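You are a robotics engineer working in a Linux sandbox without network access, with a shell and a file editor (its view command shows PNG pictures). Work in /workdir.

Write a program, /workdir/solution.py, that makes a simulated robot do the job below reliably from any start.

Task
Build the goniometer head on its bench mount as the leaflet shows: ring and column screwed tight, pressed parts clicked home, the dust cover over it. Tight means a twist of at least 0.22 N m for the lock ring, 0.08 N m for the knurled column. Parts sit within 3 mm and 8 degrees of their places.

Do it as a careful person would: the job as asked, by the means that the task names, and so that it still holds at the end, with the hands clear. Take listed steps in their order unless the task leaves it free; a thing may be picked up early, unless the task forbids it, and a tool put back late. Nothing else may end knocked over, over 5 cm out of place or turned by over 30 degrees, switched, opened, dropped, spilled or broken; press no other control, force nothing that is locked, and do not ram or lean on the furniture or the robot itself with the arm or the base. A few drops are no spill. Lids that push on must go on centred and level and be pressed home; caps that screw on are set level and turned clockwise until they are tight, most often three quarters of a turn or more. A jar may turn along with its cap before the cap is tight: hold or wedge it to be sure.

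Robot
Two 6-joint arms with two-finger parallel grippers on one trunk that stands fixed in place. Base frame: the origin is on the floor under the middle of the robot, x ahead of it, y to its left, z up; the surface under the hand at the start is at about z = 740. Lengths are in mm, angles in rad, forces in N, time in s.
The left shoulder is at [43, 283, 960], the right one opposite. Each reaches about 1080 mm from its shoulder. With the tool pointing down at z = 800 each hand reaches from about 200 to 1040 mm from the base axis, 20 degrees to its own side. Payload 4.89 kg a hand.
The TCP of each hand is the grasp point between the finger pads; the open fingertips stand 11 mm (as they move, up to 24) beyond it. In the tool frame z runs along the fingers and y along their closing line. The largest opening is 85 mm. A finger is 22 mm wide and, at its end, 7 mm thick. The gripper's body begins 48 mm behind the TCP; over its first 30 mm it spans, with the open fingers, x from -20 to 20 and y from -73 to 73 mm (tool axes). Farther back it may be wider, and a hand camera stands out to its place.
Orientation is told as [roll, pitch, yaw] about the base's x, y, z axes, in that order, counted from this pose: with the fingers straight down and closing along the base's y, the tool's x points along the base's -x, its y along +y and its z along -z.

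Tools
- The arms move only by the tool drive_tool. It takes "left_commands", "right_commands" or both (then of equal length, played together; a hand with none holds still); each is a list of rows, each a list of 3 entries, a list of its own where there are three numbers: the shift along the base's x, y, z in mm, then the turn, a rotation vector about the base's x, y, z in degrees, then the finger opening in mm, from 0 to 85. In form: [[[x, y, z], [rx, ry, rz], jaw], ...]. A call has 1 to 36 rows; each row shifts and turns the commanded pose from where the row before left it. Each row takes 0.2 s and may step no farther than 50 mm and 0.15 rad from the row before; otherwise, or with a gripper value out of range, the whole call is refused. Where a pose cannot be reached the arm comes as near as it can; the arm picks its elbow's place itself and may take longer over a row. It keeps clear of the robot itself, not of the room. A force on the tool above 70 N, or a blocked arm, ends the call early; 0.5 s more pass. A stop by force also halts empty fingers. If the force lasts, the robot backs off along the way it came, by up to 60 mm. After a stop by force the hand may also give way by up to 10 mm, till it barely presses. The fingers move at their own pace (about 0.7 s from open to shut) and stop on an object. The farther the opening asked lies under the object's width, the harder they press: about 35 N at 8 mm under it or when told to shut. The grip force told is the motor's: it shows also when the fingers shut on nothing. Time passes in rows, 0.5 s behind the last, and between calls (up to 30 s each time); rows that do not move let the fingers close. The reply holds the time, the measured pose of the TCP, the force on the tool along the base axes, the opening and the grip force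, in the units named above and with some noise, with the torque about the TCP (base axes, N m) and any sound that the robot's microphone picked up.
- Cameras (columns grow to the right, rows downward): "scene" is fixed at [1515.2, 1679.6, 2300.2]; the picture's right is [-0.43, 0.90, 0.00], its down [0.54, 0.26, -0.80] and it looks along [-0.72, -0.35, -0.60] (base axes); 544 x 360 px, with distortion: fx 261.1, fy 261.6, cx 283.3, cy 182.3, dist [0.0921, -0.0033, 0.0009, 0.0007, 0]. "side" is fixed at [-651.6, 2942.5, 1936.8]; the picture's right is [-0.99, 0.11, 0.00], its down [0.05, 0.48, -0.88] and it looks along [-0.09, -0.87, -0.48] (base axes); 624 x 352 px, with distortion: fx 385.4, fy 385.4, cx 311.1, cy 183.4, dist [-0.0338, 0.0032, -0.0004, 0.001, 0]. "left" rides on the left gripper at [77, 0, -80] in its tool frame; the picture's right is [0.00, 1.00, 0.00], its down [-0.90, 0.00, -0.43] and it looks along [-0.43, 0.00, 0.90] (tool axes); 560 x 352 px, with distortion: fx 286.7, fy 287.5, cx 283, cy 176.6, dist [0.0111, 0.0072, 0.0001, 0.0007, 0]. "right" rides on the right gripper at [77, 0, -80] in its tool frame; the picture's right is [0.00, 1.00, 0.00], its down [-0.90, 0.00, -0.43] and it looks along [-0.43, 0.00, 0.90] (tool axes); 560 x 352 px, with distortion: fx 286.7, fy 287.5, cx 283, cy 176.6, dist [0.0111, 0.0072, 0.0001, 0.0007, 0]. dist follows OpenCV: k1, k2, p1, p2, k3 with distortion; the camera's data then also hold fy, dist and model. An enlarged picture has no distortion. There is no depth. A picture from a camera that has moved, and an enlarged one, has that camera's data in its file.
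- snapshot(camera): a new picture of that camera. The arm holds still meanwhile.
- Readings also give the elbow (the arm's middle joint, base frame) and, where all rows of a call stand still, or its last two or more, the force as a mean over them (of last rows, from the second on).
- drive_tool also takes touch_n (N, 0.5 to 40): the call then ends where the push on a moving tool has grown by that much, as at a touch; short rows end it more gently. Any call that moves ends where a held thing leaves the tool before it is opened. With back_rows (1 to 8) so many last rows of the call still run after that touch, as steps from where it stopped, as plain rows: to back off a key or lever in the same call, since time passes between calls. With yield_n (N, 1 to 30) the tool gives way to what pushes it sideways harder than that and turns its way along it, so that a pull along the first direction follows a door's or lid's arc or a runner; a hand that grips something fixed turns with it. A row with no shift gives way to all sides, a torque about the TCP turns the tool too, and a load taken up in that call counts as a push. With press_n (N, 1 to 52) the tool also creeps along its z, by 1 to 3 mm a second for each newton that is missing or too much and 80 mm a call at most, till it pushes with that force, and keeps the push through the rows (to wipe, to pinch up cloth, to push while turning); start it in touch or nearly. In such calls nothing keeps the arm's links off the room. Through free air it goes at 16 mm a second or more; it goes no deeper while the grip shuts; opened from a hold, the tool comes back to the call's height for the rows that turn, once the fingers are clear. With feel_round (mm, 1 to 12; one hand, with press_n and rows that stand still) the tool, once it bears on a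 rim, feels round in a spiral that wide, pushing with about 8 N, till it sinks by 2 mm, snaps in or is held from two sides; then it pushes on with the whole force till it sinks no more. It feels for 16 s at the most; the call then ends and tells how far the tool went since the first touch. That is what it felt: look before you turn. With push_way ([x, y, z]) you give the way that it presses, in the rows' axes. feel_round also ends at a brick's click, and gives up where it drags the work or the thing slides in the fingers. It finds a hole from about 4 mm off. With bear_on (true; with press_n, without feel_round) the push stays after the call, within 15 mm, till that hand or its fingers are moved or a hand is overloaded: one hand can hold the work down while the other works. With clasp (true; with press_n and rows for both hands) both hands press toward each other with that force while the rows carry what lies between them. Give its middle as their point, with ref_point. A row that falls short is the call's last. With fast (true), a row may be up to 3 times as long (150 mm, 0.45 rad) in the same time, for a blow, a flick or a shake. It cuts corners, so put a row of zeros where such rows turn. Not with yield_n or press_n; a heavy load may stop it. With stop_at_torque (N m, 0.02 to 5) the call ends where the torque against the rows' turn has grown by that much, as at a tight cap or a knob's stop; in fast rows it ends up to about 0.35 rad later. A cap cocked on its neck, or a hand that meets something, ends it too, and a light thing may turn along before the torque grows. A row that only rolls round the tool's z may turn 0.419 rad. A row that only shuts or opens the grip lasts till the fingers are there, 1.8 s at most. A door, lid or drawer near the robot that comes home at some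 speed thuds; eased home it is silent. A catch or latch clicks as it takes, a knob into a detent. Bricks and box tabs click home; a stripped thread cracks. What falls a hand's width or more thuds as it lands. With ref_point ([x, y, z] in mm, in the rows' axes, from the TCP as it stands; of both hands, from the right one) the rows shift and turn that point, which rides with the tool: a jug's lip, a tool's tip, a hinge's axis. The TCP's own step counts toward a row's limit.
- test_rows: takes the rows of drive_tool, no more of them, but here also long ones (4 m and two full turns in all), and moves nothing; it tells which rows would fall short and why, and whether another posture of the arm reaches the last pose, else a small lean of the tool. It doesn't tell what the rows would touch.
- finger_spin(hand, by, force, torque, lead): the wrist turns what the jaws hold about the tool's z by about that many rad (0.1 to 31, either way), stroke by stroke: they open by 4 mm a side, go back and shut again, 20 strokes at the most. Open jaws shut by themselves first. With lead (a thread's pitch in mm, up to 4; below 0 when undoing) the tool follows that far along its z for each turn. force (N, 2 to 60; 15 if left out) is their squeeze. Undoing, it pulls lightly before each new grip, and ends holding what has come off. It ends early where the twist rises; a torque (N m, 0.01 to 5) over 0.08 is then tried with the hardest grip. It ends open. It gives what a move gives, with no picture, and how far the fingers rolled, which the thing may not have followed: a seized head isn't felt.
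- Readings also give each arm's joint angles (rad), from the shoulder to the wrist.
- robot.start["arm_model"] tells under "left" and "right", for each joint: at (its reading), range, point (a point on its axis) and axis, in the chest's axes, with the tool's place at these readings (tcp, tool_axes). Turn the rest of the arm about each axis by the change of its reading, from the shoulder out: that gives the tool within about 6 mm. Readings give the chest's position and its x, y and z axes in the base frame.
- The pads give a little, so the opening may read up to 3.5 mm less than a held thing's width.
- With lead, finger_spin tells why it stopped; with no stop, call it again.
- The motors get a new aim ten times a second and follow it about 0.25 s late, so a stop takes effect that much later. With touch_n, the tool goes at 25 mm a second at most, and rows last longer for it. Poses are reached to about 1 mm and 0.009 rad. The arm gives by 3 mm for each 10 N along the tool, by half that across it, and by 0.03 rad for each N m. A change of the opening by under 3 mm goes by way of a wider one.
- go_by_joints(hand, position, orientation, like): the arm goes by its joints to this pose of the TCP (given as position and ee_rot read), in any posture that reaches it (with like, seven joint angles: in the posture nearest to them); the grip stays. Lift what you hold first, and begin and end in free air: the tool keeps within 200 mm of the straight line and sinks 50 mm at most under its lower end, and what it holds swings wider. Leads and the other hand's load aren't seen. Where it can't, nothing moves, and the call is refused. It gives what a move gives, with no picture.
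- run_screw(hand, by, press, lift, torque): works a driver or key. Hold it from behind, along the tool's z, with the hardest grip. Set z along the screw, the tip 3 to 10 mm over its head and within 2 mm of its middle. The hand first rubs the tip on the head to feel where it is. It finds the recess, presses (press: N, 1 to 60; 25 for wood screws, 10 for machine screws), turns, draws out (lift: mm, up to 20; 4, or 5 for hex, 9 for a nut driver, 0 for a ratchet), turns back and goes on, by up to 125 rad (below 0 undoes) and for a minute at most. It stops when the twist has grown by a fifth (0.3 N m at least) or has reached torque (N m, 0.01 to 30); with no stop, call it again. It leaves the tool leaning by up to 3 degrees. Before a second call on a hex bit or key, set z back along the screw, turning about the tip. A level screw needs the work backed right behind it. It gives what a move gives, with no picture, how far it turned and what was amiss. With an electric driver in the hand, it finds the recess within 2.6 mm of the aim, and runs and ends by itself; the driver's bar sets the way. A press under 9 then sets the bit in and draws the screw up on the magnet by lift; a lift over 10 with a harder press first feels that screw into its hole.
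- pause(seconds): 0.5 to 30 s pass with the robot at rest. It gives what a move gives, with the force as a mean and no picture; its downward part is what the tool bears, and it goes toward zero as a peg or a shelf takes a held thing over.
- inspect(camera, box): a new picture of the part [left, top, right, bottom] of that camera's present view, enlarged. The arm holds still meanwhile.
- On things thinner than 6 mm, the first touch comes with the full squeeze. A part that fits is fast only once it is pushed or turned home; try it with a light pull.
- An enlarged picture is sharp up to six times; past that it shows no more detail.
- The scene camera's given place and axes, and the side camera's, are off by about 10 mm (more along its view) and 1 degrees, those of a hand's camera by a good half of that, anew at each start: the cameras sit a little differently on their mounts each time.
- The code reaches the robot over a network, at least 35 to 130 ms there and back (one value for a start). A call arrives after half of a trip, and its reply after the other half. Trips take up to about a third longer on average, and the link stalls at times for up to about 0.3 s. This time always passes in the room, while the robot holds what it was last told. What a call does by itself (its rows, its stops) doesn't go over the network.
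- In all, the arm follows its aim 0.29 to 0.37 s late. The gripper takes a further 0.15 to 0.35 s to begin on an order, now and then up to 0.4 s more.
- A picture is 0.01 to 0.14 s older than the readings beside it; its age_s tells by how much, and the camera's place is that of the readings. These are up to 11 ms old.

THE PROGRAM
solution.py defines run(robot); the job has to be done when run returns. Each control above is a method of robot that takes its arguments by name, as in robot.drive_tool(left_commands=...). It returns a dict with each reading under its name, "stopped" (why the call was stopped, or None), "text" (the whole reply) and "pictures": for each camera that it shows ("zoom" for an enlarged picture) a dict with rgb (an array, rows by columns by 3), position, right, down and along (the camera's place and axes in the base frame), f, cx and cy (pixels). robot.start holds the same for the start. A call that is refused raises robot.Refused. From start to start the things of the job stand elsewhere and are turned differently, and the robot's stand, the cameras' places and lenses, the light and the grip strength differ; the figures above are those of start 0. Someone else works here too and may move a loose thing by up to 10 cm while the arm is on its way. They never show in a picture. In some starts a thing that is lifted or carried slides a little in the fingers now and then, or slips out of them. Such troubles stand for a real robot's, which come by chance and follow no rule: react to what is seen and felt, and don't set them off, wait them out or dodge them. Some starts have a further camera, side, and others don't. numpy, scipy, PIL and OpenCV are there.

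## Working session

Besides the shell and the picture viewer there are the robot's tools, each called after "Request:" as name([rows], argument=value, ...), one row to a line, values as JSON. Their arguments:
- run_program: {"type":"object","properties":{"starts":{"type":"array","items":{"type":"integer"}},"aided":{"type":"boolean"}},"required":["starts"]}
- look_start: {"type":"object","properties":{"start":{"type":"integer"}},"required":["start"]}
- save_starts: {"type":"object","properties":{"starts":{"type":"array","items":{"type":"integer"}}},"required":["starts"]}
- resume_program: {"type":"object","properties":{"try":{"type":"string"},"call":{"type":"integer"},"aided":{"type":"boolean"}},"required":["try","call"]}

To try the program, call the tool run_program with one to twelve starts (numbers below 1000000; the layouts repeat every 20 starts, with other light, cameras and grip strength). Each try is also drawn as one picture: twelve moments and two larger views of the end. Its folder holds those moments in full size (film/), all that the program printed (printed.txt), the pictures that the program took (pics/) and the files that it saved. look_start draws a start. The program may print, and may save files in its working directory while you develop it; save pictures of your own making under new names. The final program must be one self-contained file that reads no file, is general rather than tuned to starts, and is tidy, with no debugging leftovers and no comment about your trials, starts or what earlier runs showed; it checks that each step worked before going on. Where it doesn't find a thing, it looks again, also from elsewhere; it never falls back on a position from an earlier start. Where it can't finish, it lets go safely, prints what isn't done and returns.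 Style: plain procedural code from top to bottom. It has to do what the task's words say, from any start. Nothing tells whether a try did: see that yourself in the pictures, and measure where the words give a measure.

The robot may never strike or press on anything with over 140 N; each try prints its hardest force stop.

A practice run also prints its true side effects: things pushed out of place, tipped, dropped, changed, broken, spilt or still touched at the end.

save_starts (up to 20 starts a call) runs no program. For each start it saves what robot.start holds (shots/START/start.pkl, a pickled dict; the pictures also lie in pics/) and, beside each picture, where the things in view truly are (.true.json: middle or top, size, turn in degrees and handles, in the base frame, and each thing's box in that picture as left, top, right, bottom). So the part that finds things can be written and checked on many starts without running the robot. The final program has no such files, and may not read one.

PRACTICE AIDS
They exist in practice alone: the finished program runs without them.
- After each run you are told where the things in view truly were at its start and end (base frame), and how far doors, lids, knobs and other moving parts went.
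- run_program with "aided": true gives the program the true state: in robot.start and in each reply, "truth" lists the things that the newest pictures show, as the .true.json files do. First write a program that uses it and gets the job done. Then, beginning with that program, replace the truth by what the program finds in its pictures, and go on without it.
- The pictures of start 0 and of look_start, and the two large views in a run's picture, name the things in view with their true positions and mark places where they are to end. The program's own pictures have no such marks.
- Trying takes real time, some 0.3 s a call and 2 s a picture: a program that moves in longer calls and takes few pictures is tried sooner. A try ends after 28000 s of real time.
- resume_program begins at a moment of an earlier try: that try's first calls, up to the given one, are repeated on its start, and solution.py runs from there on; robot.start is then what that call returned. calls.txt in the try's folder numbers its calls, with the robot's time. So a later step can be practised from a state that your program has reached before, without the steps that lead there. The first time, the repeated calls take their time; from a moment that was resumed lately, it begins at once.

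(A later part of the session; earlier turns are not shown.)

Request:
run_program(starts=[424,425,426,428,429,431,432,433], aided=true)

```text
start 424: the program ran to its end; ended at 1197 s after 727 calls; force stops 0; side effects: none; picture: runs/034_start424/film.png
truly, at the start (base frame, mm): head base middle [448.0, 164.0, 760.0], turned 59.0 degrees; lower slide middle [576.0, 176.0, 757.0], turned -5.0 degrees; upper slide middle [659.0, -100.0, 758.0], turned -25.0 degrees; orange sample pin middle [520.0, -280.0, 771.0], turned -90.0 degrees; dust cover middle [377.0, -258.0, 820.0], turned -15.0 degrees; lock ring middle [684.0, 121.0, 756.0], turned 120.0 degrees; rail plate middle [457.0, 1.0, 754.0], turned 176.0 degrees; stop pin middle [711.0, 47.0, 763.0], turned 74.0 degrees; stop pin middle [470.0, -359.0, 755.0], turned 148.0 degrees; knurled column middle [715.0, -7.0, 763.0], turned 83.0 degrees; pin cup middle [422.0, 55.0, 747.0], turned 102.0 degrees; goniometer head leaflet middle [852.0, 36.0, 873.0], turned -91.0 degrees; bench mount middle [570.0, -30.0, 767.0], turned -90.0 degrees; goniometer head board middle [590.0, -30.0, 752.0], turned -90.0 degrees
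truly, at the end (base frame, mm): lower slide middle [567.0, -30.0, 821.0], turned -91.0 degrees; upper slide middle [570.0, -31.0, 833.0], turned 89.0 degrees; orange sample pin middle [571.0, -30.0, 880.0], turned -115.0 degrees; dust cover middle [571.0, -31.0, 840.0], turned -16.0 degrees; lock ring middle [570.0, -30.0, 782.0], turned 103.0 degrees; rail plate middle [571.0, -26.0, 811.0], turned -91.0 degrees; stop pin middle [549.0, -30.0, 832.0], turned 78.0 degrees; stop pin middle [571.0, -9.0, 820.0], turned 78.0 degrees; knurled column middle [570.0, -31.0, 850.0], turned 81.0 degrees; pin cup middle [570.0, -31.0, 866.0], turned 96.0 degrees; bench mount middle [570.0, -30.0, 767.0], turned -90.0 degrees; goniometer head board middle [590.0, -30.0, 752.0], turned -90.0 degrees; goniometer head leaflet middle [852.0, 36.0, 873.0], turned -91.0 degrees; laundry basket middle [435.0, 725.0, 785.0], turned 0.0 degrees; teal t-shirt middle [329.0, 722.0, 764.0]; red t-shirt middle [541.0, 728.0, 764.0]
truly, parts that move: brown carton back bottom flap turns from 90 (shut) to 0 (open) degrees: 0 at the start, 0 to 0 on the way, 0 at the end; brown carton back wall turns from 90 (shut) to 0 (open) degrees: 178 at the start, 178 to 178 on the way, 178 at the end
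ring: tight at 0.46 N m
rail: it has slid in the fingers
rail: clicked home
lower: it has left the fingers
pin1: clicked home
upper: it has left the fingers
upper: it is not where it was
upper: it is not where it was
upper: it has left the fingers
pin2: clicked home
column: tight at 0.19 N m
cup: clicked home
sample: it has left the fingers
The head is built and covered.

start 425: the program ran to its end; ended at 1040 s after 800 calls; force stops 0; side effects: none; picture: runs/034_start425/film.png
truly, at the start (base frame, mm): head base middle [604.0, -155.0, 763.0], turned -88.0 degrees; lower slide middle [555.0, 192.0, 757.0], turned -112.0 degrees; upper slide middle [738.0, 268.0, 758.0], turned 137.0 degrees; orange sample pin middle [570.0, -280.0, 771.0], turned -90.0 degrees; dust cover middle [719.0, -255.0, 828.0], turned -109.0 degrees; lock ring middle [744.0, 15.0, 756.0], turned 38.0 degrees; rail plate middle [478.0, -80.0, 747.0], turned -10.0 degrees; stop pin middle [721.0, 135.0, 763.0], turned 86.0 degrees; stop pin middle [699.0, -117.0, 763.0], turned 119.0 degrees; knurled column middle [681.0, -153.0, 763.0], turned 69.0 degrees; pin cup middle [432.0, -136.0, 747.0], turned -104.0 degrees; bench mount middle [620.0, -30.0, 767.0], turned -90.0 degrees; goniometer head board middle [640.0, -30.0, 752.0], turned -90.0 degrees; goniometer head leaflet middle [893.0, -45.0, 873.0], turned -89.0 degrees
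truly, at the end (base frame, mm): lower slide middle [616.0, -31.0, 821.0], turned -91.0 degrees; upper slide middle [620.0, -31.0, 833.0], turned -92.0 degrees; orange sample pin middle [620.0, -30.0, 880.0], turned -100.0 degrees; dust cover middle [754.0, -59.0, 787.0], turned -92.0 degrees; lock ring middle [620.0, -31.0, 782.0], turned 12.0 degrees; rail plate middle [620.0, -27.0, 811.0], turned -90.0 degrees; stop pin middle [620.0, -9.0, 820.0], turned 10.0 degrees; stop pin middle [598.0, -30.0, 832.0], turned 110.0 degrees; knurled column middle [620.0, -31.0, 850.0], turned 83.0 degrees; pin cup middle [620.0, -31.0, 866.0], turned -105.0 degrees; bench mount middle [620.0, -31.0, 767.0], turned -91.0 degrees; goniometer head board middle [640.0, -30.0, 752.0], turned -90.0 degrees
truly, parts that move: brown carton back top flap turns from 90 (shut) to 0 (open) degrees: 0 at the start, 0 to 0 on the way, 0 at the end; brown carton front top flap turns from 90 (shut) to 0 (open) degrees: 0 at the start, 0 to 0 on the way, 0 at the end
ring: it is not where it was
ring: tight at 0.44 N m
rail: it has left the fingers
rail: clicked home
pin1: clicked home
upper: it has left the fingers
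pin2: clicked home
column: tight at 0.18 N m
cup: clicked home
cover: it has left the fingers
Stopped: LookupError('cover')
Not done: cover

start 426: the program ran to its end; ended at 1624 s after 907 calls; force stops 0; side effects: none; picture: runs/034_start426/film.png
truly, at the start (base frame, mm): head base middle [769.0, 219.0, 763.0], turned -116.0 degrees; lower slide middle [565.0, 156.0, 757.0], turned 90.0 degrees; upper slide middle [495.0, 119.0, 755.0], turned 130.0 degrees; orange sample pin middle [570.0, -280.0, 771.0], turned -90.0 degrees; dust cover middle [732.0, -189.0, 828.0], turned 168.0 degrees; lock ring middle [610.0, 73.0, 756.0], turned 75.0 degrees; rail plate middle [498.0, 224.0, 753.0], turned -139.0 degrees; stop pin middle [495.0, -227.0, 746.0], turned 90.0 degrees; stop pin middle [790.0, -82.0, 746.0], turned 90.0 degrees; knurled column middle [525.0, 6.0, 763.0], turned -161.0 degrees; pin cup middle [670.0, -362.0, 747.0], turned -102.0 degrees; bench mount middle [620.0, -30.0, 767.0], turned -90.0 degrees; goniometer head board middle [640.0, -30.0, 752.0], turned -90.0 degrees; goniometer head leaflet middle [906.0, -57.0, 873.0], turned -92.0 degrees
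truly, at the end (base frame, mm): head base middle [621.0, -30.0, 795.0], turned -90.0 degrees; lower slide middle [617.0, -30.0, 821.0], turned -92.0 degrees; upper slide middle [620.0, -30.0, 833.0], turned -93.0 degrees; orange sample pin middle [620.0, -30.0, 880.0], turned -92.0 degrees; dust cover middle [621.0, -30.0, 840.0], turned 165.0 degrees; lock ring middle [620.0, -30.0, 782.0], turned 54.0 degrees; rail plate middle [621.0, -26.0, 811.0], turned -90.0 degrees; stop pin middle [599.0, -29.0, 832.0], turned 54.0 degrees; stop pin middle [621.0, -9.0, 820.0], turned 82.0 degrees; knurled column middle [620.0, -30.0, 850.0], turned -17.0 degrees; pin cup middle [620.0, -30.0, 866.0], turned -178.0 degrees; bench mount middle [620.0, -30.0, 767.0], turned -90.0 degrees; goniometer head board middle [640.0, -30.0, 752.0], turned -90.0 degrees; goniometer head leaflet middle [908.0, -57.0, 873.0], turned -92.0 degrees; teal t-shirt middle [378.0, 722.0, 764.0]; laundry basket middle [485.0, 725.0, 785.0], turned 0.0 degrees
truly, parts that move: brown carton back wall turns from 90 (shut) to 0 (open) degrees: 178 at the start, 178 to 178 on the way, 178 at the end; brown carton left wall turns from 90 (shut) to 0 (open) degrees: 2 at the start, 2 to 2 on the way, 2 at the end
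base: it has left the fingers
ring: tight at 0.44 N m
rail: clicked home
pin1: clicked home
pin2: it has left the fingers
pin2: clicked home
column: it has left the fingers
column: the mount is not to be seen
column: the mount is not to be seen
column: the mount is not to be seen
column: the mount is not to be seen
column: the mount is not to be seen
column: the mount is not to be seen
column: the mount is not to be seen
column: tight at 0.20 N m
cup: clicked home
The head is built and covered.

start 428: the program ran to its end; ended at 1250 s after 765 calls; force stops 0; side effects: none; picture: runs/034_start428/film.png
truly, at the start (base frame, mm): head base middle [389.0, 161.0, 755.0], turned 7.0 degrees; lower slide middle [689.0, 94.0, 757.0], turned -93.0 degrees; upper slide middle [551.0, 266.0, 758.0], turned -17.0 degrees; orange sample pin middle [520.0, -230.0, 771.0], turned -90.0 degrees; dust cover middle [350.0, -219.0, 820.0], turned -137.0 degrees; lock ring middle [488.0, 207.0, 756.0], turned 2.0 degrees; rail plate middle [645.0, -126.0, 755.0], turned -76.0 degrees; stop pin middle [587.0, -302.0, 755.0], turned 35.0 degrees; stop pin middle [650.0, -213.0, 763.0], turned -129.0 degrees; knurled column middle [543.0, -148.0, 763.0], turned 129.0 degrees; pin cup middle [508.0, -211.0, 755.0], turned 0.0 degrees; bench mount middle [570.0, 20.0, 767.0], turned -90.0 degrees; goniometer head board middle [590.0, 20.0, 752.0], turned -90.0 degrees
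truly, at the end (base frame, mm): head base middle [571.0, 19.0, 795.0], turned -89.0 degrees; lower slide middle [567.0, 20.0, 821.0], turned -92.0 degrees; upper slide middle [571.0, 20.0, 833.0], turned 87.0 degrees; orange sample pin middle [571.0, 20.0, 880.0], turned -102.0 degrees; dust cover middle [570.0, 20.0, 840.0], turned -137.0 degrees; lock ring middle [571.0, 19.0, 782.0], turned -17.0 degrees; rail plate middle [571.0, 23.0, 811.0], turned -91.0 degrees; stop pin middle [549.0, 20.0, 832.0], turned -44.0 degrees; stop pin middle [571.0, 41.0, 820.0], turned 157.0 degrees; knurled column middle [571.0, 20.0, 850.0], turned 127.0 degrees; pin cup middle [571.0, 20.0, 866.0], turned 72.0 degrees; bench mount middle [571.0, 19.0, 767.0], turned -90.0 degrees; goniometer head board middle [590.0, 20.0, 752.0], turned -90.0 degrees; goniometer head leaflet middle [867.0, 40.0, 873.0], turned -90.0 degrees
truly, parts that move: brown carton back wall turns from 90 (shut) to 0 (open) degrees: 178 at the start, 178 to 178 on the way, 178 at the end; brown carton left bottom flap turns from 90 (shut) to 0 (open) degrees: 0 at the start, 0 to 0 on the way, 0 at the end
ring: tight at 0.46 N m
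rail: clicked home
lower: it is not where it was
pin1: clicked home
upper: it has left the fingers
upper: it has left the fingers
pin2: there is no place to look from
pin2: clicked home
column: tight at 0.19 N m
cup: it has left the fingers
cup: it has slid in the fingers
cup: clicked home
The head is built and covered.

start 429: the program ran to its end; ended at 1399 s after 961 calls; force stops 0; side effects: none; picture: runs/034_start429/film.png
truly, at the start (base frame, mm): head base middle [662.0, 151.0, 763.0], turned -112.0 degrees; lower slide middle [773.0, 147.0, 757.0], turned -140.0 degrees; upper slide middle [582.0, 327.0, 758.0], turned 125.0 degrees; orange sample pin middle [620.0, -230.0, 771.0], turned -90.0 degrees; dust cover middle [854.0, -281.0, 824.0], turned 57.0 degrees; lock ring middle [706.0, 288.0, 756.0], turned -33.0 degrees; rail plate middle [777.0, 255.0, 755.0], turned -71.0 degrees; stop pin middle [614.0, 115.0, 763.0], turned 52.0 degrees; stop pin middle [573.0, -308.0, 746.0], turned 180.0 degrees; knurled column middle [620.0, -284.0, 763.0], turned -28.0 degrees; pin cup middle [804.0, 5.0, 755.0], turned 131.0 degrees; bench mount middle [670.0, 20.0, 767.0], turned -90.0 degrees; goniometer head board middle [690.0, 20.0, 752.0], turned -90.0 degrees
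truly, at the end (base frame, mm): head base middle [670.0, 19.0, 795.0], turned -90.0 degrees; lower slide middle [666.0, 19.0, 821.0], turned -93.0 degrees; upper slide middle [670.0, 19.0, 833.0], turned -92.0 degrees; orange sample pin middle [670.0, 19.0, 880.0], turned -81.0 degrees; dust cover middle [670.0, 19.0, 840.0], turned 78.0 degrees; lock ring middle [670.0, 19.0, 782.0], turned -125.0 degrees; rail plate middle [670.0, 23.0, 811.0], turned -91.0 degrees; stop pin middle [649.0, 20.0, 832.0], turned 50.0 degrees; stop pin middle [671.0, 41.0, 820.0], turned -148.0 degrees; knurled column middle [670.0, 19.0, 850.0], turned 58.0 degrees; pin cup middle [670.0, 19.0, 866.0], turned 152.0 degrees; bench mount middle [670.0, 19.0, 767.0], turned -91.0 degrees; goniometer head board middle [690.0, 20.0, 752.0], turned -90.0 degrees; goniometer head leaflet middle [951.0, 33.0, 873.0], turned -89.0 degrees
truly, parts that move: brown carton left bottom flap turns from 90 (shut) to 0 (open) degrees: 0 at the start, 0 to 0 on the way, 0 at the end; brown carton left wall turns from 90 (shut) to 0 (open) degrees: 2 at the start, 2 to 2 on the way, 2 at the end
base: it has left the fingers
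ring: it has slid in the fingers
ring: tight at 0.45 N m
rail: it has left the fingers
rail: clicked home
lower: it has left the fingers
pin1: clicked home
pin2: clicked home
column: it has left the fingers
column: it has slid in the fingers
column: tight at 0.17 N m
cup: clicked home
cover: it has left the fingers
The head is built and covered.

start 431: the program ran to its end; ended at 1005 s after 622 calls; force stops 0; side effects: none; picture: runs/034_start431/film.png
truly, at the start (base frame, mm): head base middle [817.0, -41.0, 763.0], turned -97.0 degrees; lower slide middle [574.0, -85.0, 757.0], turned 136.0 degrees; upper slide middle [766.0, 119.0, 758.0], turned 116.0 degrees; orange sample pin middle [620.0, -280.0, 771.0], turned -90.0 degrees; dust cover middle [705.0, -236.0, 828.0], turned 51.0 degrees; lock ring middle [728.0, 218.0, 756.0], turned -91.0 degrees; rail plate middle [815.0, 259.0, 755.0], turned 91.0 degrees; stop pin middle [782.0, -1.0, 763.0], turned 69.0 degrees; knurled column middle [598.0, -365.0, 755.0], turned -43.0 degrees; bench mount middle [670.0, -30.0, 767.0], turned -90.0 degrees; goniometer head board middle [690.0, -30.0, 752.0], turned -90.0 degrees; goniometer head leaflet middle [962.0, -77.0, 873.0], turned -90.0 degrees; red t-shirt middle [641.0, 728.0, 764.0]
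truly, at the end (base frame, mm): head base middle [670.0, -30.0, 795.0], turned -91.0 degrees; lower slide middle [666.0, -30.0, 821.0], turned -91.0 degrees; upper slide middle [670.0, -30.0, 833.0], turned 88.0 degrees; orange sample pin middle [670.0, -30.0, 880.0], turned -112.0 degrees; dust cover middle [671.0, -31.0, 840.0], turned 54.0 degrees; lock ring middle [670.0, -30.0, 782.0], turned -110.0 degrees; rail plate middle [670.0, -26.0, 811.0], turned -90.0 degrees; stop pin middle [670.0, -9.0, 820.0], turned -5.0 degrees; stop pin middle [649.0, -30.0, 832.0], turned -24.0 degrees; knurled column middle [670.0, -30.0, 850.0], turned -88.0 degrees; pin cup middle [670.0, -30.0, 866.0], turned -95.0 degrees; bench mount middle [670.0, -30.0, 767.0], turned -90.0 degrees; goniometer head board middle [690.0, -30.0, 752.0], turned -90.0 degrees; goniometer head leaflet middle [962.0, -77.0, 873.0], turned -90.0 degrees; teal t-shirt middle [429.0, 722.0, 764.0]; laundry basket middle [535.0, 725.0, 785.0], turned 0.0 degrees
ring: it has slid in the fingers
ring: tight at 0.40 N m
rail: clicked home
pin1: clicked home
upper: it has left the fingers
pin2: clicked home
column: it has left the fingers
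column: tight at 0.20 N m
cup: clicked home
sample: it has left the fingers
The head is built and covered.

start 432: the program ran to its end; ended at 1076 s after 634 calls; force stops 0; side effects: none; picture: runs/034_start432/film.png
truly, at the start (base frame, mm): head base middle [707.0, 309.0, 763.0], turned 42.0 degrees; lower slide middle [379.0, 244.0, 749.0], turned 29.0 degrees; upper slide middle [466.0, 104.0, 750.0], turned -48.0 degrees; orange sample pin middle [570.0, -230.0, 771.0], turned -90.0 degrees; dust cover middle [426.0, -95.0, 820.0], turned 125.0 degrees; lock ring middle [549.0, 117.0, 756.0], turned 104.0 degrees; rail plate middle [464.0, 0.0, 747.0], turned 162.0 degrees; stop pin middle [551.0, -169.0, 763.0], turned -1.0 degrees; stop pin middle [635.0, 159.0, 763.0], turned -36.0 degrees; knurled column middle [637.0, 220.0, 763.0], turned 102.0 degrees; pin cup middle [589.0, -315.0, 747.0], turned 100.0 degrees; bench mount middle [620.0, 20.0, 767.0], turned -90.0 degrees; goniometer head board middle [640.0, 20.0, 752.0], turned -90.0 degrees; goniometer head leaflet middle [910.0, 15.0, 873.0], turned -91.0 degrees
truly, at the end (base frame, mm): head base middle [620.0, 20.0, 795.0], turned -92.0 degrees; lower slide middle [616.0, 20.0, 821.0], turned -92.0 degrees; upper slide middle [620.0, 20.0, 833.0], turned 87.0 degrees; orange sample pin middle [620.0, 20.0, 880.0], turned -94.0 degrees; dust cover middle [621.0, 19.0, 840.0], turned 125.0 degrees; lock ring middle [620.0, 20.0, 782.0], turned 48.0 degrees; rail plate middle [620.0, 24.0, 811.0], turned -91.0 degrees; stop pin middle [621.0, 41.0, 820.0], turned -79.0 degrees; stop pin middle [599.0, 21.0, 832.0], turned 160.0 degrees; knurled column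 middle [620.0, 20.0, 850.0], turned 96.0 degrees; pin cup middle [620.0, 20.0, 866.0], turned 59.0 degrees; bench mount middle [620.0, 20.0, 767.0], turned -91.0 degrees; goniometer head board middle [640.0, 20.0, 752.0], turned -90.0 degrees; goniometer head leaflet middle [910.0, 15.0, 873.0], turned -91.0 degrees
truly, parts that move: brown carton back bottom flap turns from 90 (shut) to 0 (open) degrees: 0 at the start, 0 to 0 on the way, 0 at the end
ring: it has left the fingers
ring: tight at 0.47 N m
rail: clicked home
lower: it has left the fingers
pin1: it has left the fingers
pin1: clicked home
upper: it has left the fingers
pin2: clicked home
column: tight at 0.21 N m
cup: clicked home
The head is built and covered.

start 433: the program ran to its end; ended at 1238 s after 868 calls; force stops 0; side effects: none; picture: runs/034_start433/film.png
truly, at the start (base frame, mm): head base middle [713.0, 82.0, 763.0], turned 104.0 degrees; lower slide middle [498.0, 266.0, 755.0], turned -151.0 degrees; upper slide middle [684.0, -97.0, 758.0], turned 156.0 degrees; orange sample pin middle [570.0, -230.0, 771.0], turned -90.0 degrees; dust cover middle [694.0, -350.0, 820.0], turned 52.0 degrees; lock ring middle [649.0, 187.0, 756.0], turned -21.0 degrees; rail plate middle [503.0, -84.0, 754.0], turned -11.0 degrees; stop pin middle [475.0, -228.0, 755.0], turned -33.0 degrees; stop pin middle [625.0, -135.0, 763.0], turned -156.0 degrees; knurled column middle [768.0, -240.0, 763.0], turned 27.0 degrees; pin cup middle [499.0, -191.0, 747.0], turned 52.0 degrees; bench mount middle [620.0, 20.0, 767.0], turned -90.0 degrees; goniometer head board middle [640.0, 20.0, 752.0], turned -90.0 degrees; goniometer head leaflet middle [900.0, 50.0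, 873.0], turned -90.0 degrees
truly, at the end (base frame, mm): head base middle [620.0, 20.0, 795.0], turned -93.0 degrees; lower slide middle [616.0, 20.0, 821.0], turned -90.0 degrees; upper slide middle [619.0, 20.0, 833.0], turned 90.0 degrees; orange sample pin middle [625.0, 20.0, 879.0], turned -102.0 degrees; dust cover middle [754.0, 44.0, 787.0], turned 94.0 degrees; lock ring middle [620.0, 20.0, 782.0], turned -44.0 degrees; rail plate middle [620.0, 24.0, 811.0], turned -90.0 degrees; stop pin middle [620.0, 42.0, 820.0], turned 87.0 degrees; knurled column middle [619.0, 20.0, 850.0], turned 19.0 degrees; pin cup middle [619.0, 20.0, 866.0], turned 63.0 degrees; goniometer head leaflet middle [928.0, 52.0, 873.0], turned -86.0 degrees; goniometer head board middle [640.0, 20.0, 752.0], turned -90.0 degrees; bench mount middle [620.0, 20.0, 767.0], turned -90.0 degrees
truly, parts that move: brown carton back wall turns from 90 (shut) to 0 (open) degrees: 178 at the start, 178 to 178 on the way, 178 at the end; brown carton left wall turns from 90 (shut) to 0 (open) degrees: 2 at the start, 2 to 2 on the way, 2 at the end
base: it has left the fingers
ring: tight at 0.46 N m
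rail: clicked home
pin1: it has been moved
pin1: clicked home
upper: it has left the fingers
pin2: clicked home
column: tight at 0.24 N m
cup: clicked home
cover: it has left the fingers
Stopped: LookupError('cover')
Not done: cover
```

```bash
cd /workdir && ls && wc -l src/*.py && diff -r src src_bak8 && echo same; ls runs 2>/dev/null | tail -20
```

```text
D.pkl
L.sh
MC.sh
__pycache__
c1.py
c10.py
c2.py
c3.py
c4.py
c5.py
c6.py
c7.py
c8.py
c9.py
cal0.py
cal1.py
cal2.py
cl.py
dev.py
dims.py
e1.py
e10.py
e2.py
e3.py
e4.py
e5.py
e6.py
e7.py
e8.py
e9.py
ed.py
exp_t.py
f1.py
f10.py
f11.py
f12.py
f2.py
f3.py
f4.py
f5.py
f6.py
f7.py
f8.py
f9.py
hc.txt
lay.py
lib0.py
lib1.py
lib2.py
mc.py
mc_a.txt
mc_b.txt
mem.txt
mk.sh
mkf.py
models.py
mont.py
nl.py
o1.txt
o2.txt
o322.txt
o329.txt
o334.txt
p.out
p1.py
par.sh
pics
q1.py
q2.py
q3.py
q4.py
q5.py
q6.py
rp.py
rs.sh
runs
s1.py
s2.py
short.sh
shots
smoke.py
sol_dev_bak.py
solution.py
src
src_bak1
src_bak2
src_bak3
src_bak4
src_bak5
src_bak6
src_bak7
src_bak8
src_old
start0
tail.py
tb.py
tw.py
v
v.png
v1.png
v2.png
vis.py
w1.py
w10.py
w11.py
w12.py
w13.py
w14.py
w15.py
w16.py
w17.py
w18.py
w19.py
w2.py
w20.py
w21.py
w22.py
w23.py
w24.py
w25.py
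w26.py
w27.py
w3.py
w4.py
w5.py
w6.py
w7.py
w8.py
w9.py
wm.py
  197 src/a_geometry.py
  199 src/b_vision.py
  301 src/c_finding.py
  240 src/d_motion.py
  242 src/e_looking.py
  272 src/f_handling.py
  388 src/g_assembly.py
 1839 total
same
031_start414
031_start415
032_start410
032_start415
033_start416
033_start417
033_start418
033_start419
033_start420
033_start421
033_start422
033_start423
034_start424
034_start425
034_start426
034_start428
034_start429
034_start431
034_start432
034_start433
```

```bash
cd /workdir && cat src/*.py > solution.py && cat src/a_geometry.py src/b_vision.py
```

```text
"""Builds the goniometer head on its bench mount and puts the dust cover over it.

Things are found by fitting edge models to the hand cameras' pictures. Poses are 4 x 4
matrices in the base frame, lengths are in mm, and a part's origin is the middle of its foot.
"""
import itertools
import math

import cv2
import numpy as np
from numpy.linalg import inv, norm
from scipy.spatial import ConvexHull
from scipy.spatial.transform import Rotation


# ---------------------------------------------------------------- poses

def frame(x=0.0, y=0.0, z=0.0, yaw=0.0):
    c, s = math.cos(math.radians(yaw)), math.sin(math.radians(yaw))
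    return np.array([[c, -s, 0, x], [s, c, 0, y], [0, 0, 1, z], [0, 0, 0, 1.0]])


def turned(rotation, about=(0, 0, 0)):
    """The pose change that turns by a rotation vector (rad) about a point."""
    T = np.eye(4)
    T[:3, :3] = cv2.Rodrigues(np.array(rotation, float))[0]
    T[:3, 3] = about - T[:3, :3] @ about
    return T


def pitched(degrees):
    return turned([0, math.radians(degrees), 0])


def put(T, points):
    return np.asarray(points, float) @ T[:3, :3].T + T[:3, 3]


def rotation_of(T):
    return Rotation.from_matrix(T[:3, :3]).as_rotvec()


def yaw_of(T):
    return math.degrees(math.atan2(T[1, 0] - T[0, 1], T[0, 0] + T[1, 1]))


def tilt_of(T):
    return math.degrees(math.acos(np.clip(T[2, 2], -1, 1)))


def wrapped(degrees):
    return (degrees + 180) % 360 - 180


def onto(a, b):
    """The shortest rotation vector that takes direction a to direction b."""
    axis = np.cross(a, b)
    return axis / max(norm(axis), 1e-9) * math.atan2(norm(axis), np.dot(a, b))


# ---------------------------------------------------------------- shapes

def lathe(*profile, x=0.0, y=0.0):
    return "lathe", np.array(profile, float), np.array([x, y, 0.0])


def circle(radius, z, x=0.0, y=0.0):
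    return lathe((radius, z), x=x, y=y)


def solid(corners):
    return "solid", np.array(corners, float), np.zeros(3)


def box(x0, x1, y0, y1, z0, z1):
    return solid(list(itertools.product((x0, x1), (y0, y1), (z0, z1))))


def quarter_turned(pieces):
    R = frame(yaw=-90)
    return [(kind, put(R, data) if kind == "solid" else data, put(R, at)) for kind, data, at in pieces]


def build(*pieces, step=1.0):
    """Edge points, convex hulls and cones of a shape.

    An edge row holds point, direction and the normals of the two faces beside it. Only a
    chamfer's edges keep those normals: they count only where they form the outline.
    """
    edges, cones, corners = [], [], []
    for kind, data, at in pieces:
        if kind == "solid":
            hull = ConvexHull(data)
            corners.append(data)
            for i, k in itertools.product(range(len(hull.simplices)), range(3)):
                j = hull.neighbors[i, k]
                if j > i and hull.equations[i, :3] @ hull.equations[j, :3] < 0.995:
                    edges.append(straight_edge(*data[np.delete(hull.simplices[i], k)], step))
            continue
        sides = np.diff(np.vstack([(0, data[0, 1]), data, (0, data[-1, 1])]), axis=0)
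        for i, (r, z) in enumerate(data):
            out = ring_of(max(16, int(2 * np.pi * r / step)))
            chamfer = len(data) > 1 and any(s.all() and norm(s) < 2.2 for s in sides[i:i + 2])
            faces = [chamfer * (out * dz - [0, 0, dr]) for dr, dz in sides[i:i + 2]]
            edges.append(np.hstack([at + out * r + [0, 0, z], np.cross([0, 0, 1], out), *faces]))
        for (r0, z0), (r1, z1) in zip(data, data[1:]):
            if z1 > z0:
                cones.append((at, r0, z0, r1, z1))
                corners.append(np.vstack([at + ring_of(24) * r + [0, 0, z] for r, z in ((r0, z0), (r1, z1))]))
    hulls = [np.unique(ConvexHull(c).equations.round(5), axis=0) for c in corners]
    weights = [ConvexHull(c).volume for c in corners]
    middle = np.average([c.mean(0) for c in corners], axis=0, weights=weights)
    edges = np.vstack(edges)
    return dict(edges=edges, points=edges[:, :3], hulls=hulls, cones=cones, corners=corners, step=step,
                bounds=[(c.min(0), c.max(0)) for c in corners], middle=middle,
                radius=norm(edges[:, :3] - middle, axis=1).max())


def ring_of(count):
    a = np.arange(count) * 2 * np.pi / count
    return np.c_[np.cos(a), np.sin(a), 0 * a]


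def straight_edge(a, b, step):
    count = max(2, int(norm(b - a) / step))
    rows = np.zeros((count, 12))
    rows[:, :3] = a + np.outer((np.arange(count) + 0.5) / count, b - a)
    rows[:, 3:6] = (b - a) / norm(b - a)
    return rows


def dovetail(z):
    """What a slide runs on: end wall, dovetail and the hole for the stop pin."""
    section = ((15.3, 4.7, 0), (15.3, 7, 5), (-10, 4.7, 0), (-10, 7, 5), (-15, 3, 0), (-15, 4.5, 3))
    ridge = solid([(x, side * y, z + h) for side in (-1, 1) for x, y, h in section])
    return [box(15.3, 20.6, -15, 15, z, z + 7), ridge, circle(2.1, z, x=-21.6)]


def runners(left, right):
    return [solid([(x, side * y, z) for x in (-15, 15) for y, z in ((4.9, 0), (7.6, 5.2), (end, 0), (end, 5.2))])
            for side, end in ((1, left), (-1, right))]


LABEL_PLATE = box(-51.3, -41.7, -15.15, 15.15, 12.2, 12.3)
SHAPES = dict(
    mount=build(lathe((55, 0), (55, 11.2), (54.2, 12), (35.2, 12), (35.2, 18.4), (34, 20), (17.9, 20), (17.9, 31.6),
                      (4, 32), (4, 37), (3, 38)),
                lathe((1.4, 32), (1.4, 34.5), (0.9, 35), x=12), LABEL_PLATE),
    base=build(lathe((18, 0), (18, 6), (13, 6), (13, 23), (12, 24), (4, 24), (4, 29), (3, 30)),
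               lathe((1.4, 24), (1.4, 26.5), (0.9, 27), x=9.3), circle(4.2, 0), circle(1.8, 0, x=12)),
    ring=build(lathe((25, 0), (25, 16.6), (24.6, 17)), circle(13.6, 17), circle(25, 12), circle(18.5, 0)),
    rail=build(*quarter_turned([box(-29.1, 20.6, -15, 15, 0, 7)] + dovetail(7)), circle(1.8, 7, x=9.3),
               circle(4.2, 0), circle(1.8, 0, x=9.3), circle(2.1, 0, y=21.6)),
    lower=build(box(-29.1, 20.6, -15, 15, 5.2, 12), *dovetail(12), *quarter_turned(runners(20.6, 29.1))),
    upper=build(box(-15, 15, -15, 15, 5.2, 12), *runners(15, 15), lathe((2.9, 12), (2.9, 19.3), (2.2, 20))),
    pin=build(lathe((1.85, 0), (1.85, 6), (5.3, 6), (6, 6.7), (6, 29.2), (5.2, 30)), step=0.7),
    column=build(lathe((6.5, 0), (6.5, 13), (10.8, 13), (10.8, 23.2), (10, 24), (3, 24), (3, 29.2), (2.2, 30)),
                 circle(3.5, 0), circle(6.5, 9), step=0.7),
    cup=build(lathe((8.5, 0), (9, 0.5), (9, 13.5), (8.5, 14)), circle(6.5, 14), circle(3.6, 0), circle(9, 6), circle(9, 10),
              step=0.7),
    sample=build(lathe((5.3, 0), (6, 0.7), (6, 11), (5, 12), (0.5, 12), (0.5, 21)), step=0.7),
    cover=build(lathe((39, 0), (39, 141), (10, 141), (10, 159), (9, 160)), step=2),
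    leaflet=build(solid([(x + d, y, z) for x, z in ((0, 0), (96, 265)) for d in (0, 1) for y in (-210, 210)]), step=4),
    board=build(box(-110, 150, -310, 310, -8, 0), box(-30, 70, 298, 310, 0, 16), box(-30, 70, -310, -298, 0, 16),
                box(-74, -56, -180, -100, 0, 8), box(-72.5, -57.5, 125.5, 160.5, 0, 8),
                lathe((2.5, 0), (2.5, 6), x=15, y=-120), lathe((2.5, 0), (2.5, 6), x=15, y=-190),
                lathe((8.7, 0), (8.7, 12), x=-50, y=-250), circle(8.7, 16, x=-50, y=-250), step=2),
)
KEY = build(lathe((1.4, 24), (1.4, 26.5), (0.9, 27), x=9.3), step=0.3)
LABEL = build(LABEL_PLATE)
ROUND = ("mount", "base", "ring", "pin", "column", "cup", "sample", "cover")
COLOUR = dict(mount="black", base="grey", ring="gold", rail="grey", lower="blue", upper="red", pin="dark",
              column="gold", cup="dark", sample="orange", cover="dark")
TABLE_Z, BOARD_Z = 740.0, 748.0
WALL = 630   # the bench ends at a wall, this far to the right of the board's middle
PAD = 130

CAMERA = frame(77, 0, -80) @ pitched(-25.47) @ frame(yaw=90)


def fingertip(opening):
    """How far the fingertips stand beyond the TCP."""
    return np.interp(opening, (0, 12, 20, 30, 40, 50, 60, 85), (23.9, 24.3, 24.1, 23.5, 22.3, 20.7, 18.8, 10.8))


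def corners_of(boxes):
    return np.array([list(itertools.product(*b.reshape(3, 2))) for b in boxes])


def hand_boxes(opening, shut):
    """The room that the hand takes between two openings, as rows of x0, x1, y0, y1, z0, z1 in the tool frame."""
    y, z = opening / 2, fingertip(shut)
    return np.array([
        (-11, 11, shut / 2, y + 7.5, z - 40, z), (-11, 11, -y - 7.5, -shut / 2, z - 40, z),
        (-11, 11, y, y + 14, z - 40, z - 6), (-11, 11, -y - 14, -y, z - 40, z - 6),
        (-14, 14, -y - 32, y + 32, -90, z - 40), (-20, 20, -y / 2 - 51, y / 2 + 51, -90, z - 54),
        (-20, 20, -y / 4 - 64, y / 4 + 64, -100, z - 68), (-55, 98, -20, 20, -130, -82), (-40, 40, -40, 40, -280, -100)])


# ---------------------------------------------------------------- pictures

def view_of(picture, tool, offset, opening):
    """A picture with its camera's pose, and the fingers that may hide things in it."""
    boxes = corners_of(hand_boxes(opening, opening)[:5])
    boxes[4][:, 2] = boxes[4][:, 2].clip(-45, None)
    return dict(rgb=picture["rgb"], f=picture["f"], centre=np.array([picture["cx"], picture["cy"]]) - 0.5,
                T=tool @ CAMERA @ offset, fingers=[(b, tool) for b in boxes],
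                blockers=[([np.unique(ConvexHull(b).equations, axis=0) for b in boxes], tool)])


def project(view, points):
    q = put(inv(view["T"]), points)
    return view["centre"] + view["f"] * q[..., :2] / np.maximum(q[..., 2:], 1)


def on_plane(view, pixels, z):
    """Where the rays of these pixels meet the level plane at height z."""
    flat = (np.asarray(pixels, float) - view["centre"]) / view["f"]
    rays = np.concatenate([flat, np.ones_like(flat[..., :1])], -1) @ view["T"][:3, :3].T
    eye = view["T"][:3, 3]
    return eye + rays * (z - eye[2]) / rays[..., 2:]


def inside(view, pixels, margin=3):
    height, width = view["rgb"].shape[:2]
    return (pixels > margin).all(-1) & (pixels < (width - 1 - margin, height - 1 - margin)).all(-1)


def gradients(view):
    """Colour gradients as a share of the brightness round about."""
    if "gradients" not in view:
        smooth = cv2.GaussianBlur(view["rgb"].astype(np.float32), (0, 0), 0.8)
        level = 8 * (cv2.GaussianBlur(smooth, (0, 0), 6) + 20)
        view["gradients"] = cv2.Sobel(smooth, -1, 1, 0) / level, cv2.Sobel(smooth, -1, 0, 1) / level
    return view["gradients"]


def hidden(hulls, points, eye):
    covered = np.zeros(len(points), bool)
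    for planes in hulls:
        start = points @ planes[:, :3].T + planes[:, 3] + 0.03
        slope = (eye - points) @ planes[:, :3].T
        t = -start / np.where(np.abs(slope) < 1e-9, 1e-9, slope)
        covered |= np.where(slope < 0, t, 0).max(1).clip(0) < np.where(slope >= 0, t, 1).min(1)
    return covered


def visible_edges(shape, T, view, most=900):
    """Edge points that the view shows, each with the normal of the plane through edge and eye."""
    eye = put(inv(T), view["T"][:3, 3])
    edges = shape["edges"]
    sight = eye - edges[:, :3]
    rows = [edges[(edges[:, 6:9] * sight).sum(1) * (edges[:, 9:] * sight).sum(1) <= 0]]
    for at, r0, z0, r1, z1 in shape["cones"]:
        e = eye - at
        c = (r0 + (r1 - r0) / (z1 - z0) * (e[2] - z0)) / max(norm(e[:2]), 1e-6)
        if abs(c) < 0.9 and z1 - z0 > 1.7:
            for a in math.atan2(e[1], e[0]) + np.array([-1, 1]) * math.acos(c):
                out = np.array([math.cos(a), math.sin(a), 0])
                rows.append(straight_edge(at + out * r0 + [0, 0, z0], at + out * r1 + [0, 0, z1], shape["step"]))
    rows = np.vstack(rows)
    rows = rows[::1 + len(rows) // most]
    rows = rows[~hidden(shape["hulls"], rows[:, :3], eye)]
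    normals = np.cross(rows[:, 3:6], rows[:, :3] - eye)
    size = norm(normals, axis=1)
    points = put(T, rows[:, :3])
    keep = size > 0.25 * norm(rows[:, :3] - eye, axis=1)
    for hulls, B in view["blockers"]:
        keep &= ~hidden(hulls, put(inv(B), points), put(inv(B), view["T"][:3, 3]))
    return points[keep], normals[keep] / size[keep, None] @ T[:3, :3].T


def measure(shape, T, view, reach):
    """Per edge point: place, normal, offset (mm) of the picture's nearest edge, and its strength."""
    points, normals = visible_edges(shape, T, view)
    pixels = project(view, points)
    keep = inside(view, pixels)
    if keep.sum() < 5:
        return np.zeros((0, 3)), np.zeros((0, 3)), np.zeros(0), np.zeros(0)
    points, normals, pixels = points[keep], normals[keep], pixels[keep]
    across = (normals @ view["T"][:3, :3])[:, :2]
    mm = put(inv(view["T"]), points)[:, 2] / view["f"] * norm(across, axis=1)
    across /= norm(across, axis=1)[:, None]
    along = across[:, ::-1] * [-1, 1]
    span = max(1.5, reach / np.median(mm))
    steps = np.arange(-math.ceil(span) - 1, math.ceil(span) + 2)
    gx, gy = 0, 0
    for aside in (-2, 0, 2):
        at = (pixels[:, None] + steps[:, None] * across[:, None] + aside * along[:, None]).astype(np.float32)
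        gx, gy = (g + cv2.remap(image, at, None, cv2.INTER_LINEAR) / 3 for g, image in zip((gx, gy), gradients(view)))
    first, second = (norm(gx * d[:, None, :1] + gy * d[:, None, 1:], axis=2) for d in (across, along))
    s = np.maximum(first - second, 0)
    peaks = (s[:, 1:-1] >= s[:, :-2]) & (s[:, 1:-1] > s[:, 2:])
    worth = np.sqrt(s[:, 1:-1]) * peaks * np.exp(-0.5 * (steps[1:-1] / (0.8 * span)) ** 2)
    best = worth.argmax(1) + 1
    low, top, high = (s[np.arange(len(s)), best + k] for k in (-1, 0, 1))
    offsets = steps[best] + np.clip(0.5 * (low - high) / np.minimum(low - 2 * top + high, -1e-9), -0.5, 0.5)
    return points, normals, offsets * mm, np.minimum(top / 0.03, 1) * (worth.max(1) > 0)


def robust_step(J, errors, strengths, scale, slack, gone):
    """Least squares that shrugs off outliers and keeps each unknown within its slack."""
    stiffness = (0.3 / np.asarray(slack, float)) ** 2
    x = np.zeros(J.shape[1])
    for width in (0.6, 0.4, 0.3, 0.3, 0.3):
        w = strengths / (1 + ((errors - J @ x) / (scale * width)) ** 2)
        x = np.linalg.solve(J.T @ (J * w[:, None]) + np.diag(stiffness), J.T @ (w * errors) - stiffness * gone)
    return x, strengths * np.exp(-0.5 * ((errors - J @ x) / (0.5 * scale)) ** 2)


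def fit(shape, T, views, slack, reaches=(2.5, 1.5, 1.0, 0.6, 0.4, 0.4)):
    """Pulls a pose onto the pictures' edges. Returns it with the share of edges that match."""
    start = T
    for reach in reaches:
        points, normals, errors, strengths = map(np.concatenate, zip(*[measure(shape, T, v, reach) for v in views]))
        if len(points) < 12:
            return T, 0.0
        middle = put(T, shape["middle"])
        gone = np.r_[middle - put(start, shape["middle"]), rotation_of(T @ inv(start))]
        J = np.c_[normals, np.cross(points - middle, normals)]
        x, match = robust_step(J, errors, strengths, reach, slack, gone)
        T = frame(*x[:3]) @ turned(x[3:], middle) @ T
    return T, float(match.mean())


def support(shape, T, views):
    """The edge points that the pictures bear out, less a toll for each one that they don't."""
    _, _, errors, strengths = map(np.concatenate, zip(*[measure(shape, T, view, 0.5) for view in views]))
    return (strengths * np.exp(-0.5 * (errors / 0.25) ** 2) - 0.35).sum()


def edge_maps(view, zoom):
    """Edge strength (per cent) for 12 directions, on a copy of the picture scaled by zoom."""
    if zoom not in view:
        gx, gy = gradients(dict(rgb=cv2.resize(view["rgb"], None, fx=zoom, fy=zoom, interpolation=cv2.INTER_AREA)))
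        xx, xy, yy = (np.einsum("ijk,ijk->ij", a, b) for a, b in ((gx, gx), (gx, gy), (gy, gy)))
        maps = []
        for c, s, _ in ring_of(24)[:12].astype(np.float32):
            across = c * c * xx + 2 * c * s * xy + s * s * yy
            edge = np.maximum(np.sqrt(across.clip(0)) - 1.5 * np.sqrt((xx + yy - across).clip(0)) - 0.004, 0)
            edge *= 100 / (edge + 0.03)
            maps.append(np.round(cv2.GaussianBlur(edge, (0, 0), 0.8) - 0.7 * cv2.GaussianBlur(edge, (0, 0), 5)).astype(np.int8))
        view[zoom] = np.pad(maps, ((0, 0), (PAD, PAD), (PAD, PAD)))
    return view[zoom]


def locate(shape, poses, view, radius, grain=0.6):
    """Slides each pose sideways to where its edges match best. Returns (match, pose), best first."""
    depth = put(inv(view["T"]) @ poses[0], shape["middle"])[2]
    zoom = min(1.0, 1.5 ** round(math.log(max(depth, 60) / view["f"] / grain, 1.5)))
    maps = edge_maps(view, zoom)
    r = min(int(radius * view["f"] * zoom / max(depth, 60)) + 1, PAD // 2)
    found = []
    for T in poses:
        points, normals = visible_edges(shape, T, view, 400)
        across = normals @ view["T"][:3, :3]
        bins = np.round(np.arctan2(across[:, 1], across[:, 0]) * 12 / np.pi).astype(int) % 12
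        pixels = np.round((project(view, points) + 0.5) * zoom - 0.5).astype(int) + PAD
        total = np.zeros((2 * r + 1, 2 * r + 1), np.int32)
        for (u, v), k in zip(pixels.tolist(), bins):
            if r <= u < maps.shape[2] - r and r <= v < maps.shape[1] - r:
                total += maps[k, v - r:v + r + 1, u - r:u + r + 1]
        v, u = np.unravel_index(total.argmax(), total.shape)
        middle = put(T, shape["middle"])
        there = on_plane(view, project(view, middle) + np.array([u - r, v - r]) / zoom, middle[2])
        found.append((total[v, u] / 100 / max(len(points), 30), frame(*(there - middle)) @ T))
    return sorted(found, key=lambda f: -f[0])


def calibrate(views, mount):
    """How a hand's camera sits on its gripper, from views of the mount. Also gives the mount's pose."""
    shape, offset, own = SHAPES["mount"], np.eye(4), []
    for view in views:
        sight = put(mount, shape["middle"]) - view["T"][:3, 3]
        depths = [frame(*(sight * k / norm(sight))) @ mount for k in range(-24, 25, 4)]
        tries = [fit(shape, T, [view], (20, 20, 20, 0.002, 0.002, 0.1)) for _, T in locate(shape, depths, view, 22)[:2]]
        own.append(max(tries, key=lambda f: f[1])[0])
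    for scale in (30, 3, 1.5, 0.8, 0.5, 0.4, 0.4):
        rows = []
        for view, T in zip(views, own):
            T = T if scale > 1 else mount
            points, normals, errors, strengths = measure(shape, T, view, min(scale, 0.8))
            shared = put(mount @ inv(T), points)
            R, eye = view["T"][:3, :3], view["T"][:3, 3]
            rows.append(np.c_[-normals @ R, -np.cross(shared - eye, normals) @ R, normals[:, :2],
                              np.cross(shared - mount[:3, 3], normals)[:, 2],
                              errors + ((points - shared) * normals).sum(1), strengths])
        rows = np.vstack(rows)
        x, match = robust_step(rows[:, :9], rows[:, 9], rows[:, 10], scale, (5, 5, 5, 0.01, 0.01, 0.01, 50, 50, 0.5),
                               np.r_[offset[:3, 3], rotation_of(offset), 0, 0, 0])
        change = frame(*x[:3]) @ turned(x[3:6])
        own = [view["T"] @ change @ inv(view["T"]) @ T for view, T in zip(views, own)]
        for view in views:
            view["T"] = view["T"] @ change
        offset, mount = offset @ change, frame(*x[6:8]) @ mount @ frame(yaw=math.degrees(x[8]))
    return offset, mount, float(match.mean())
```

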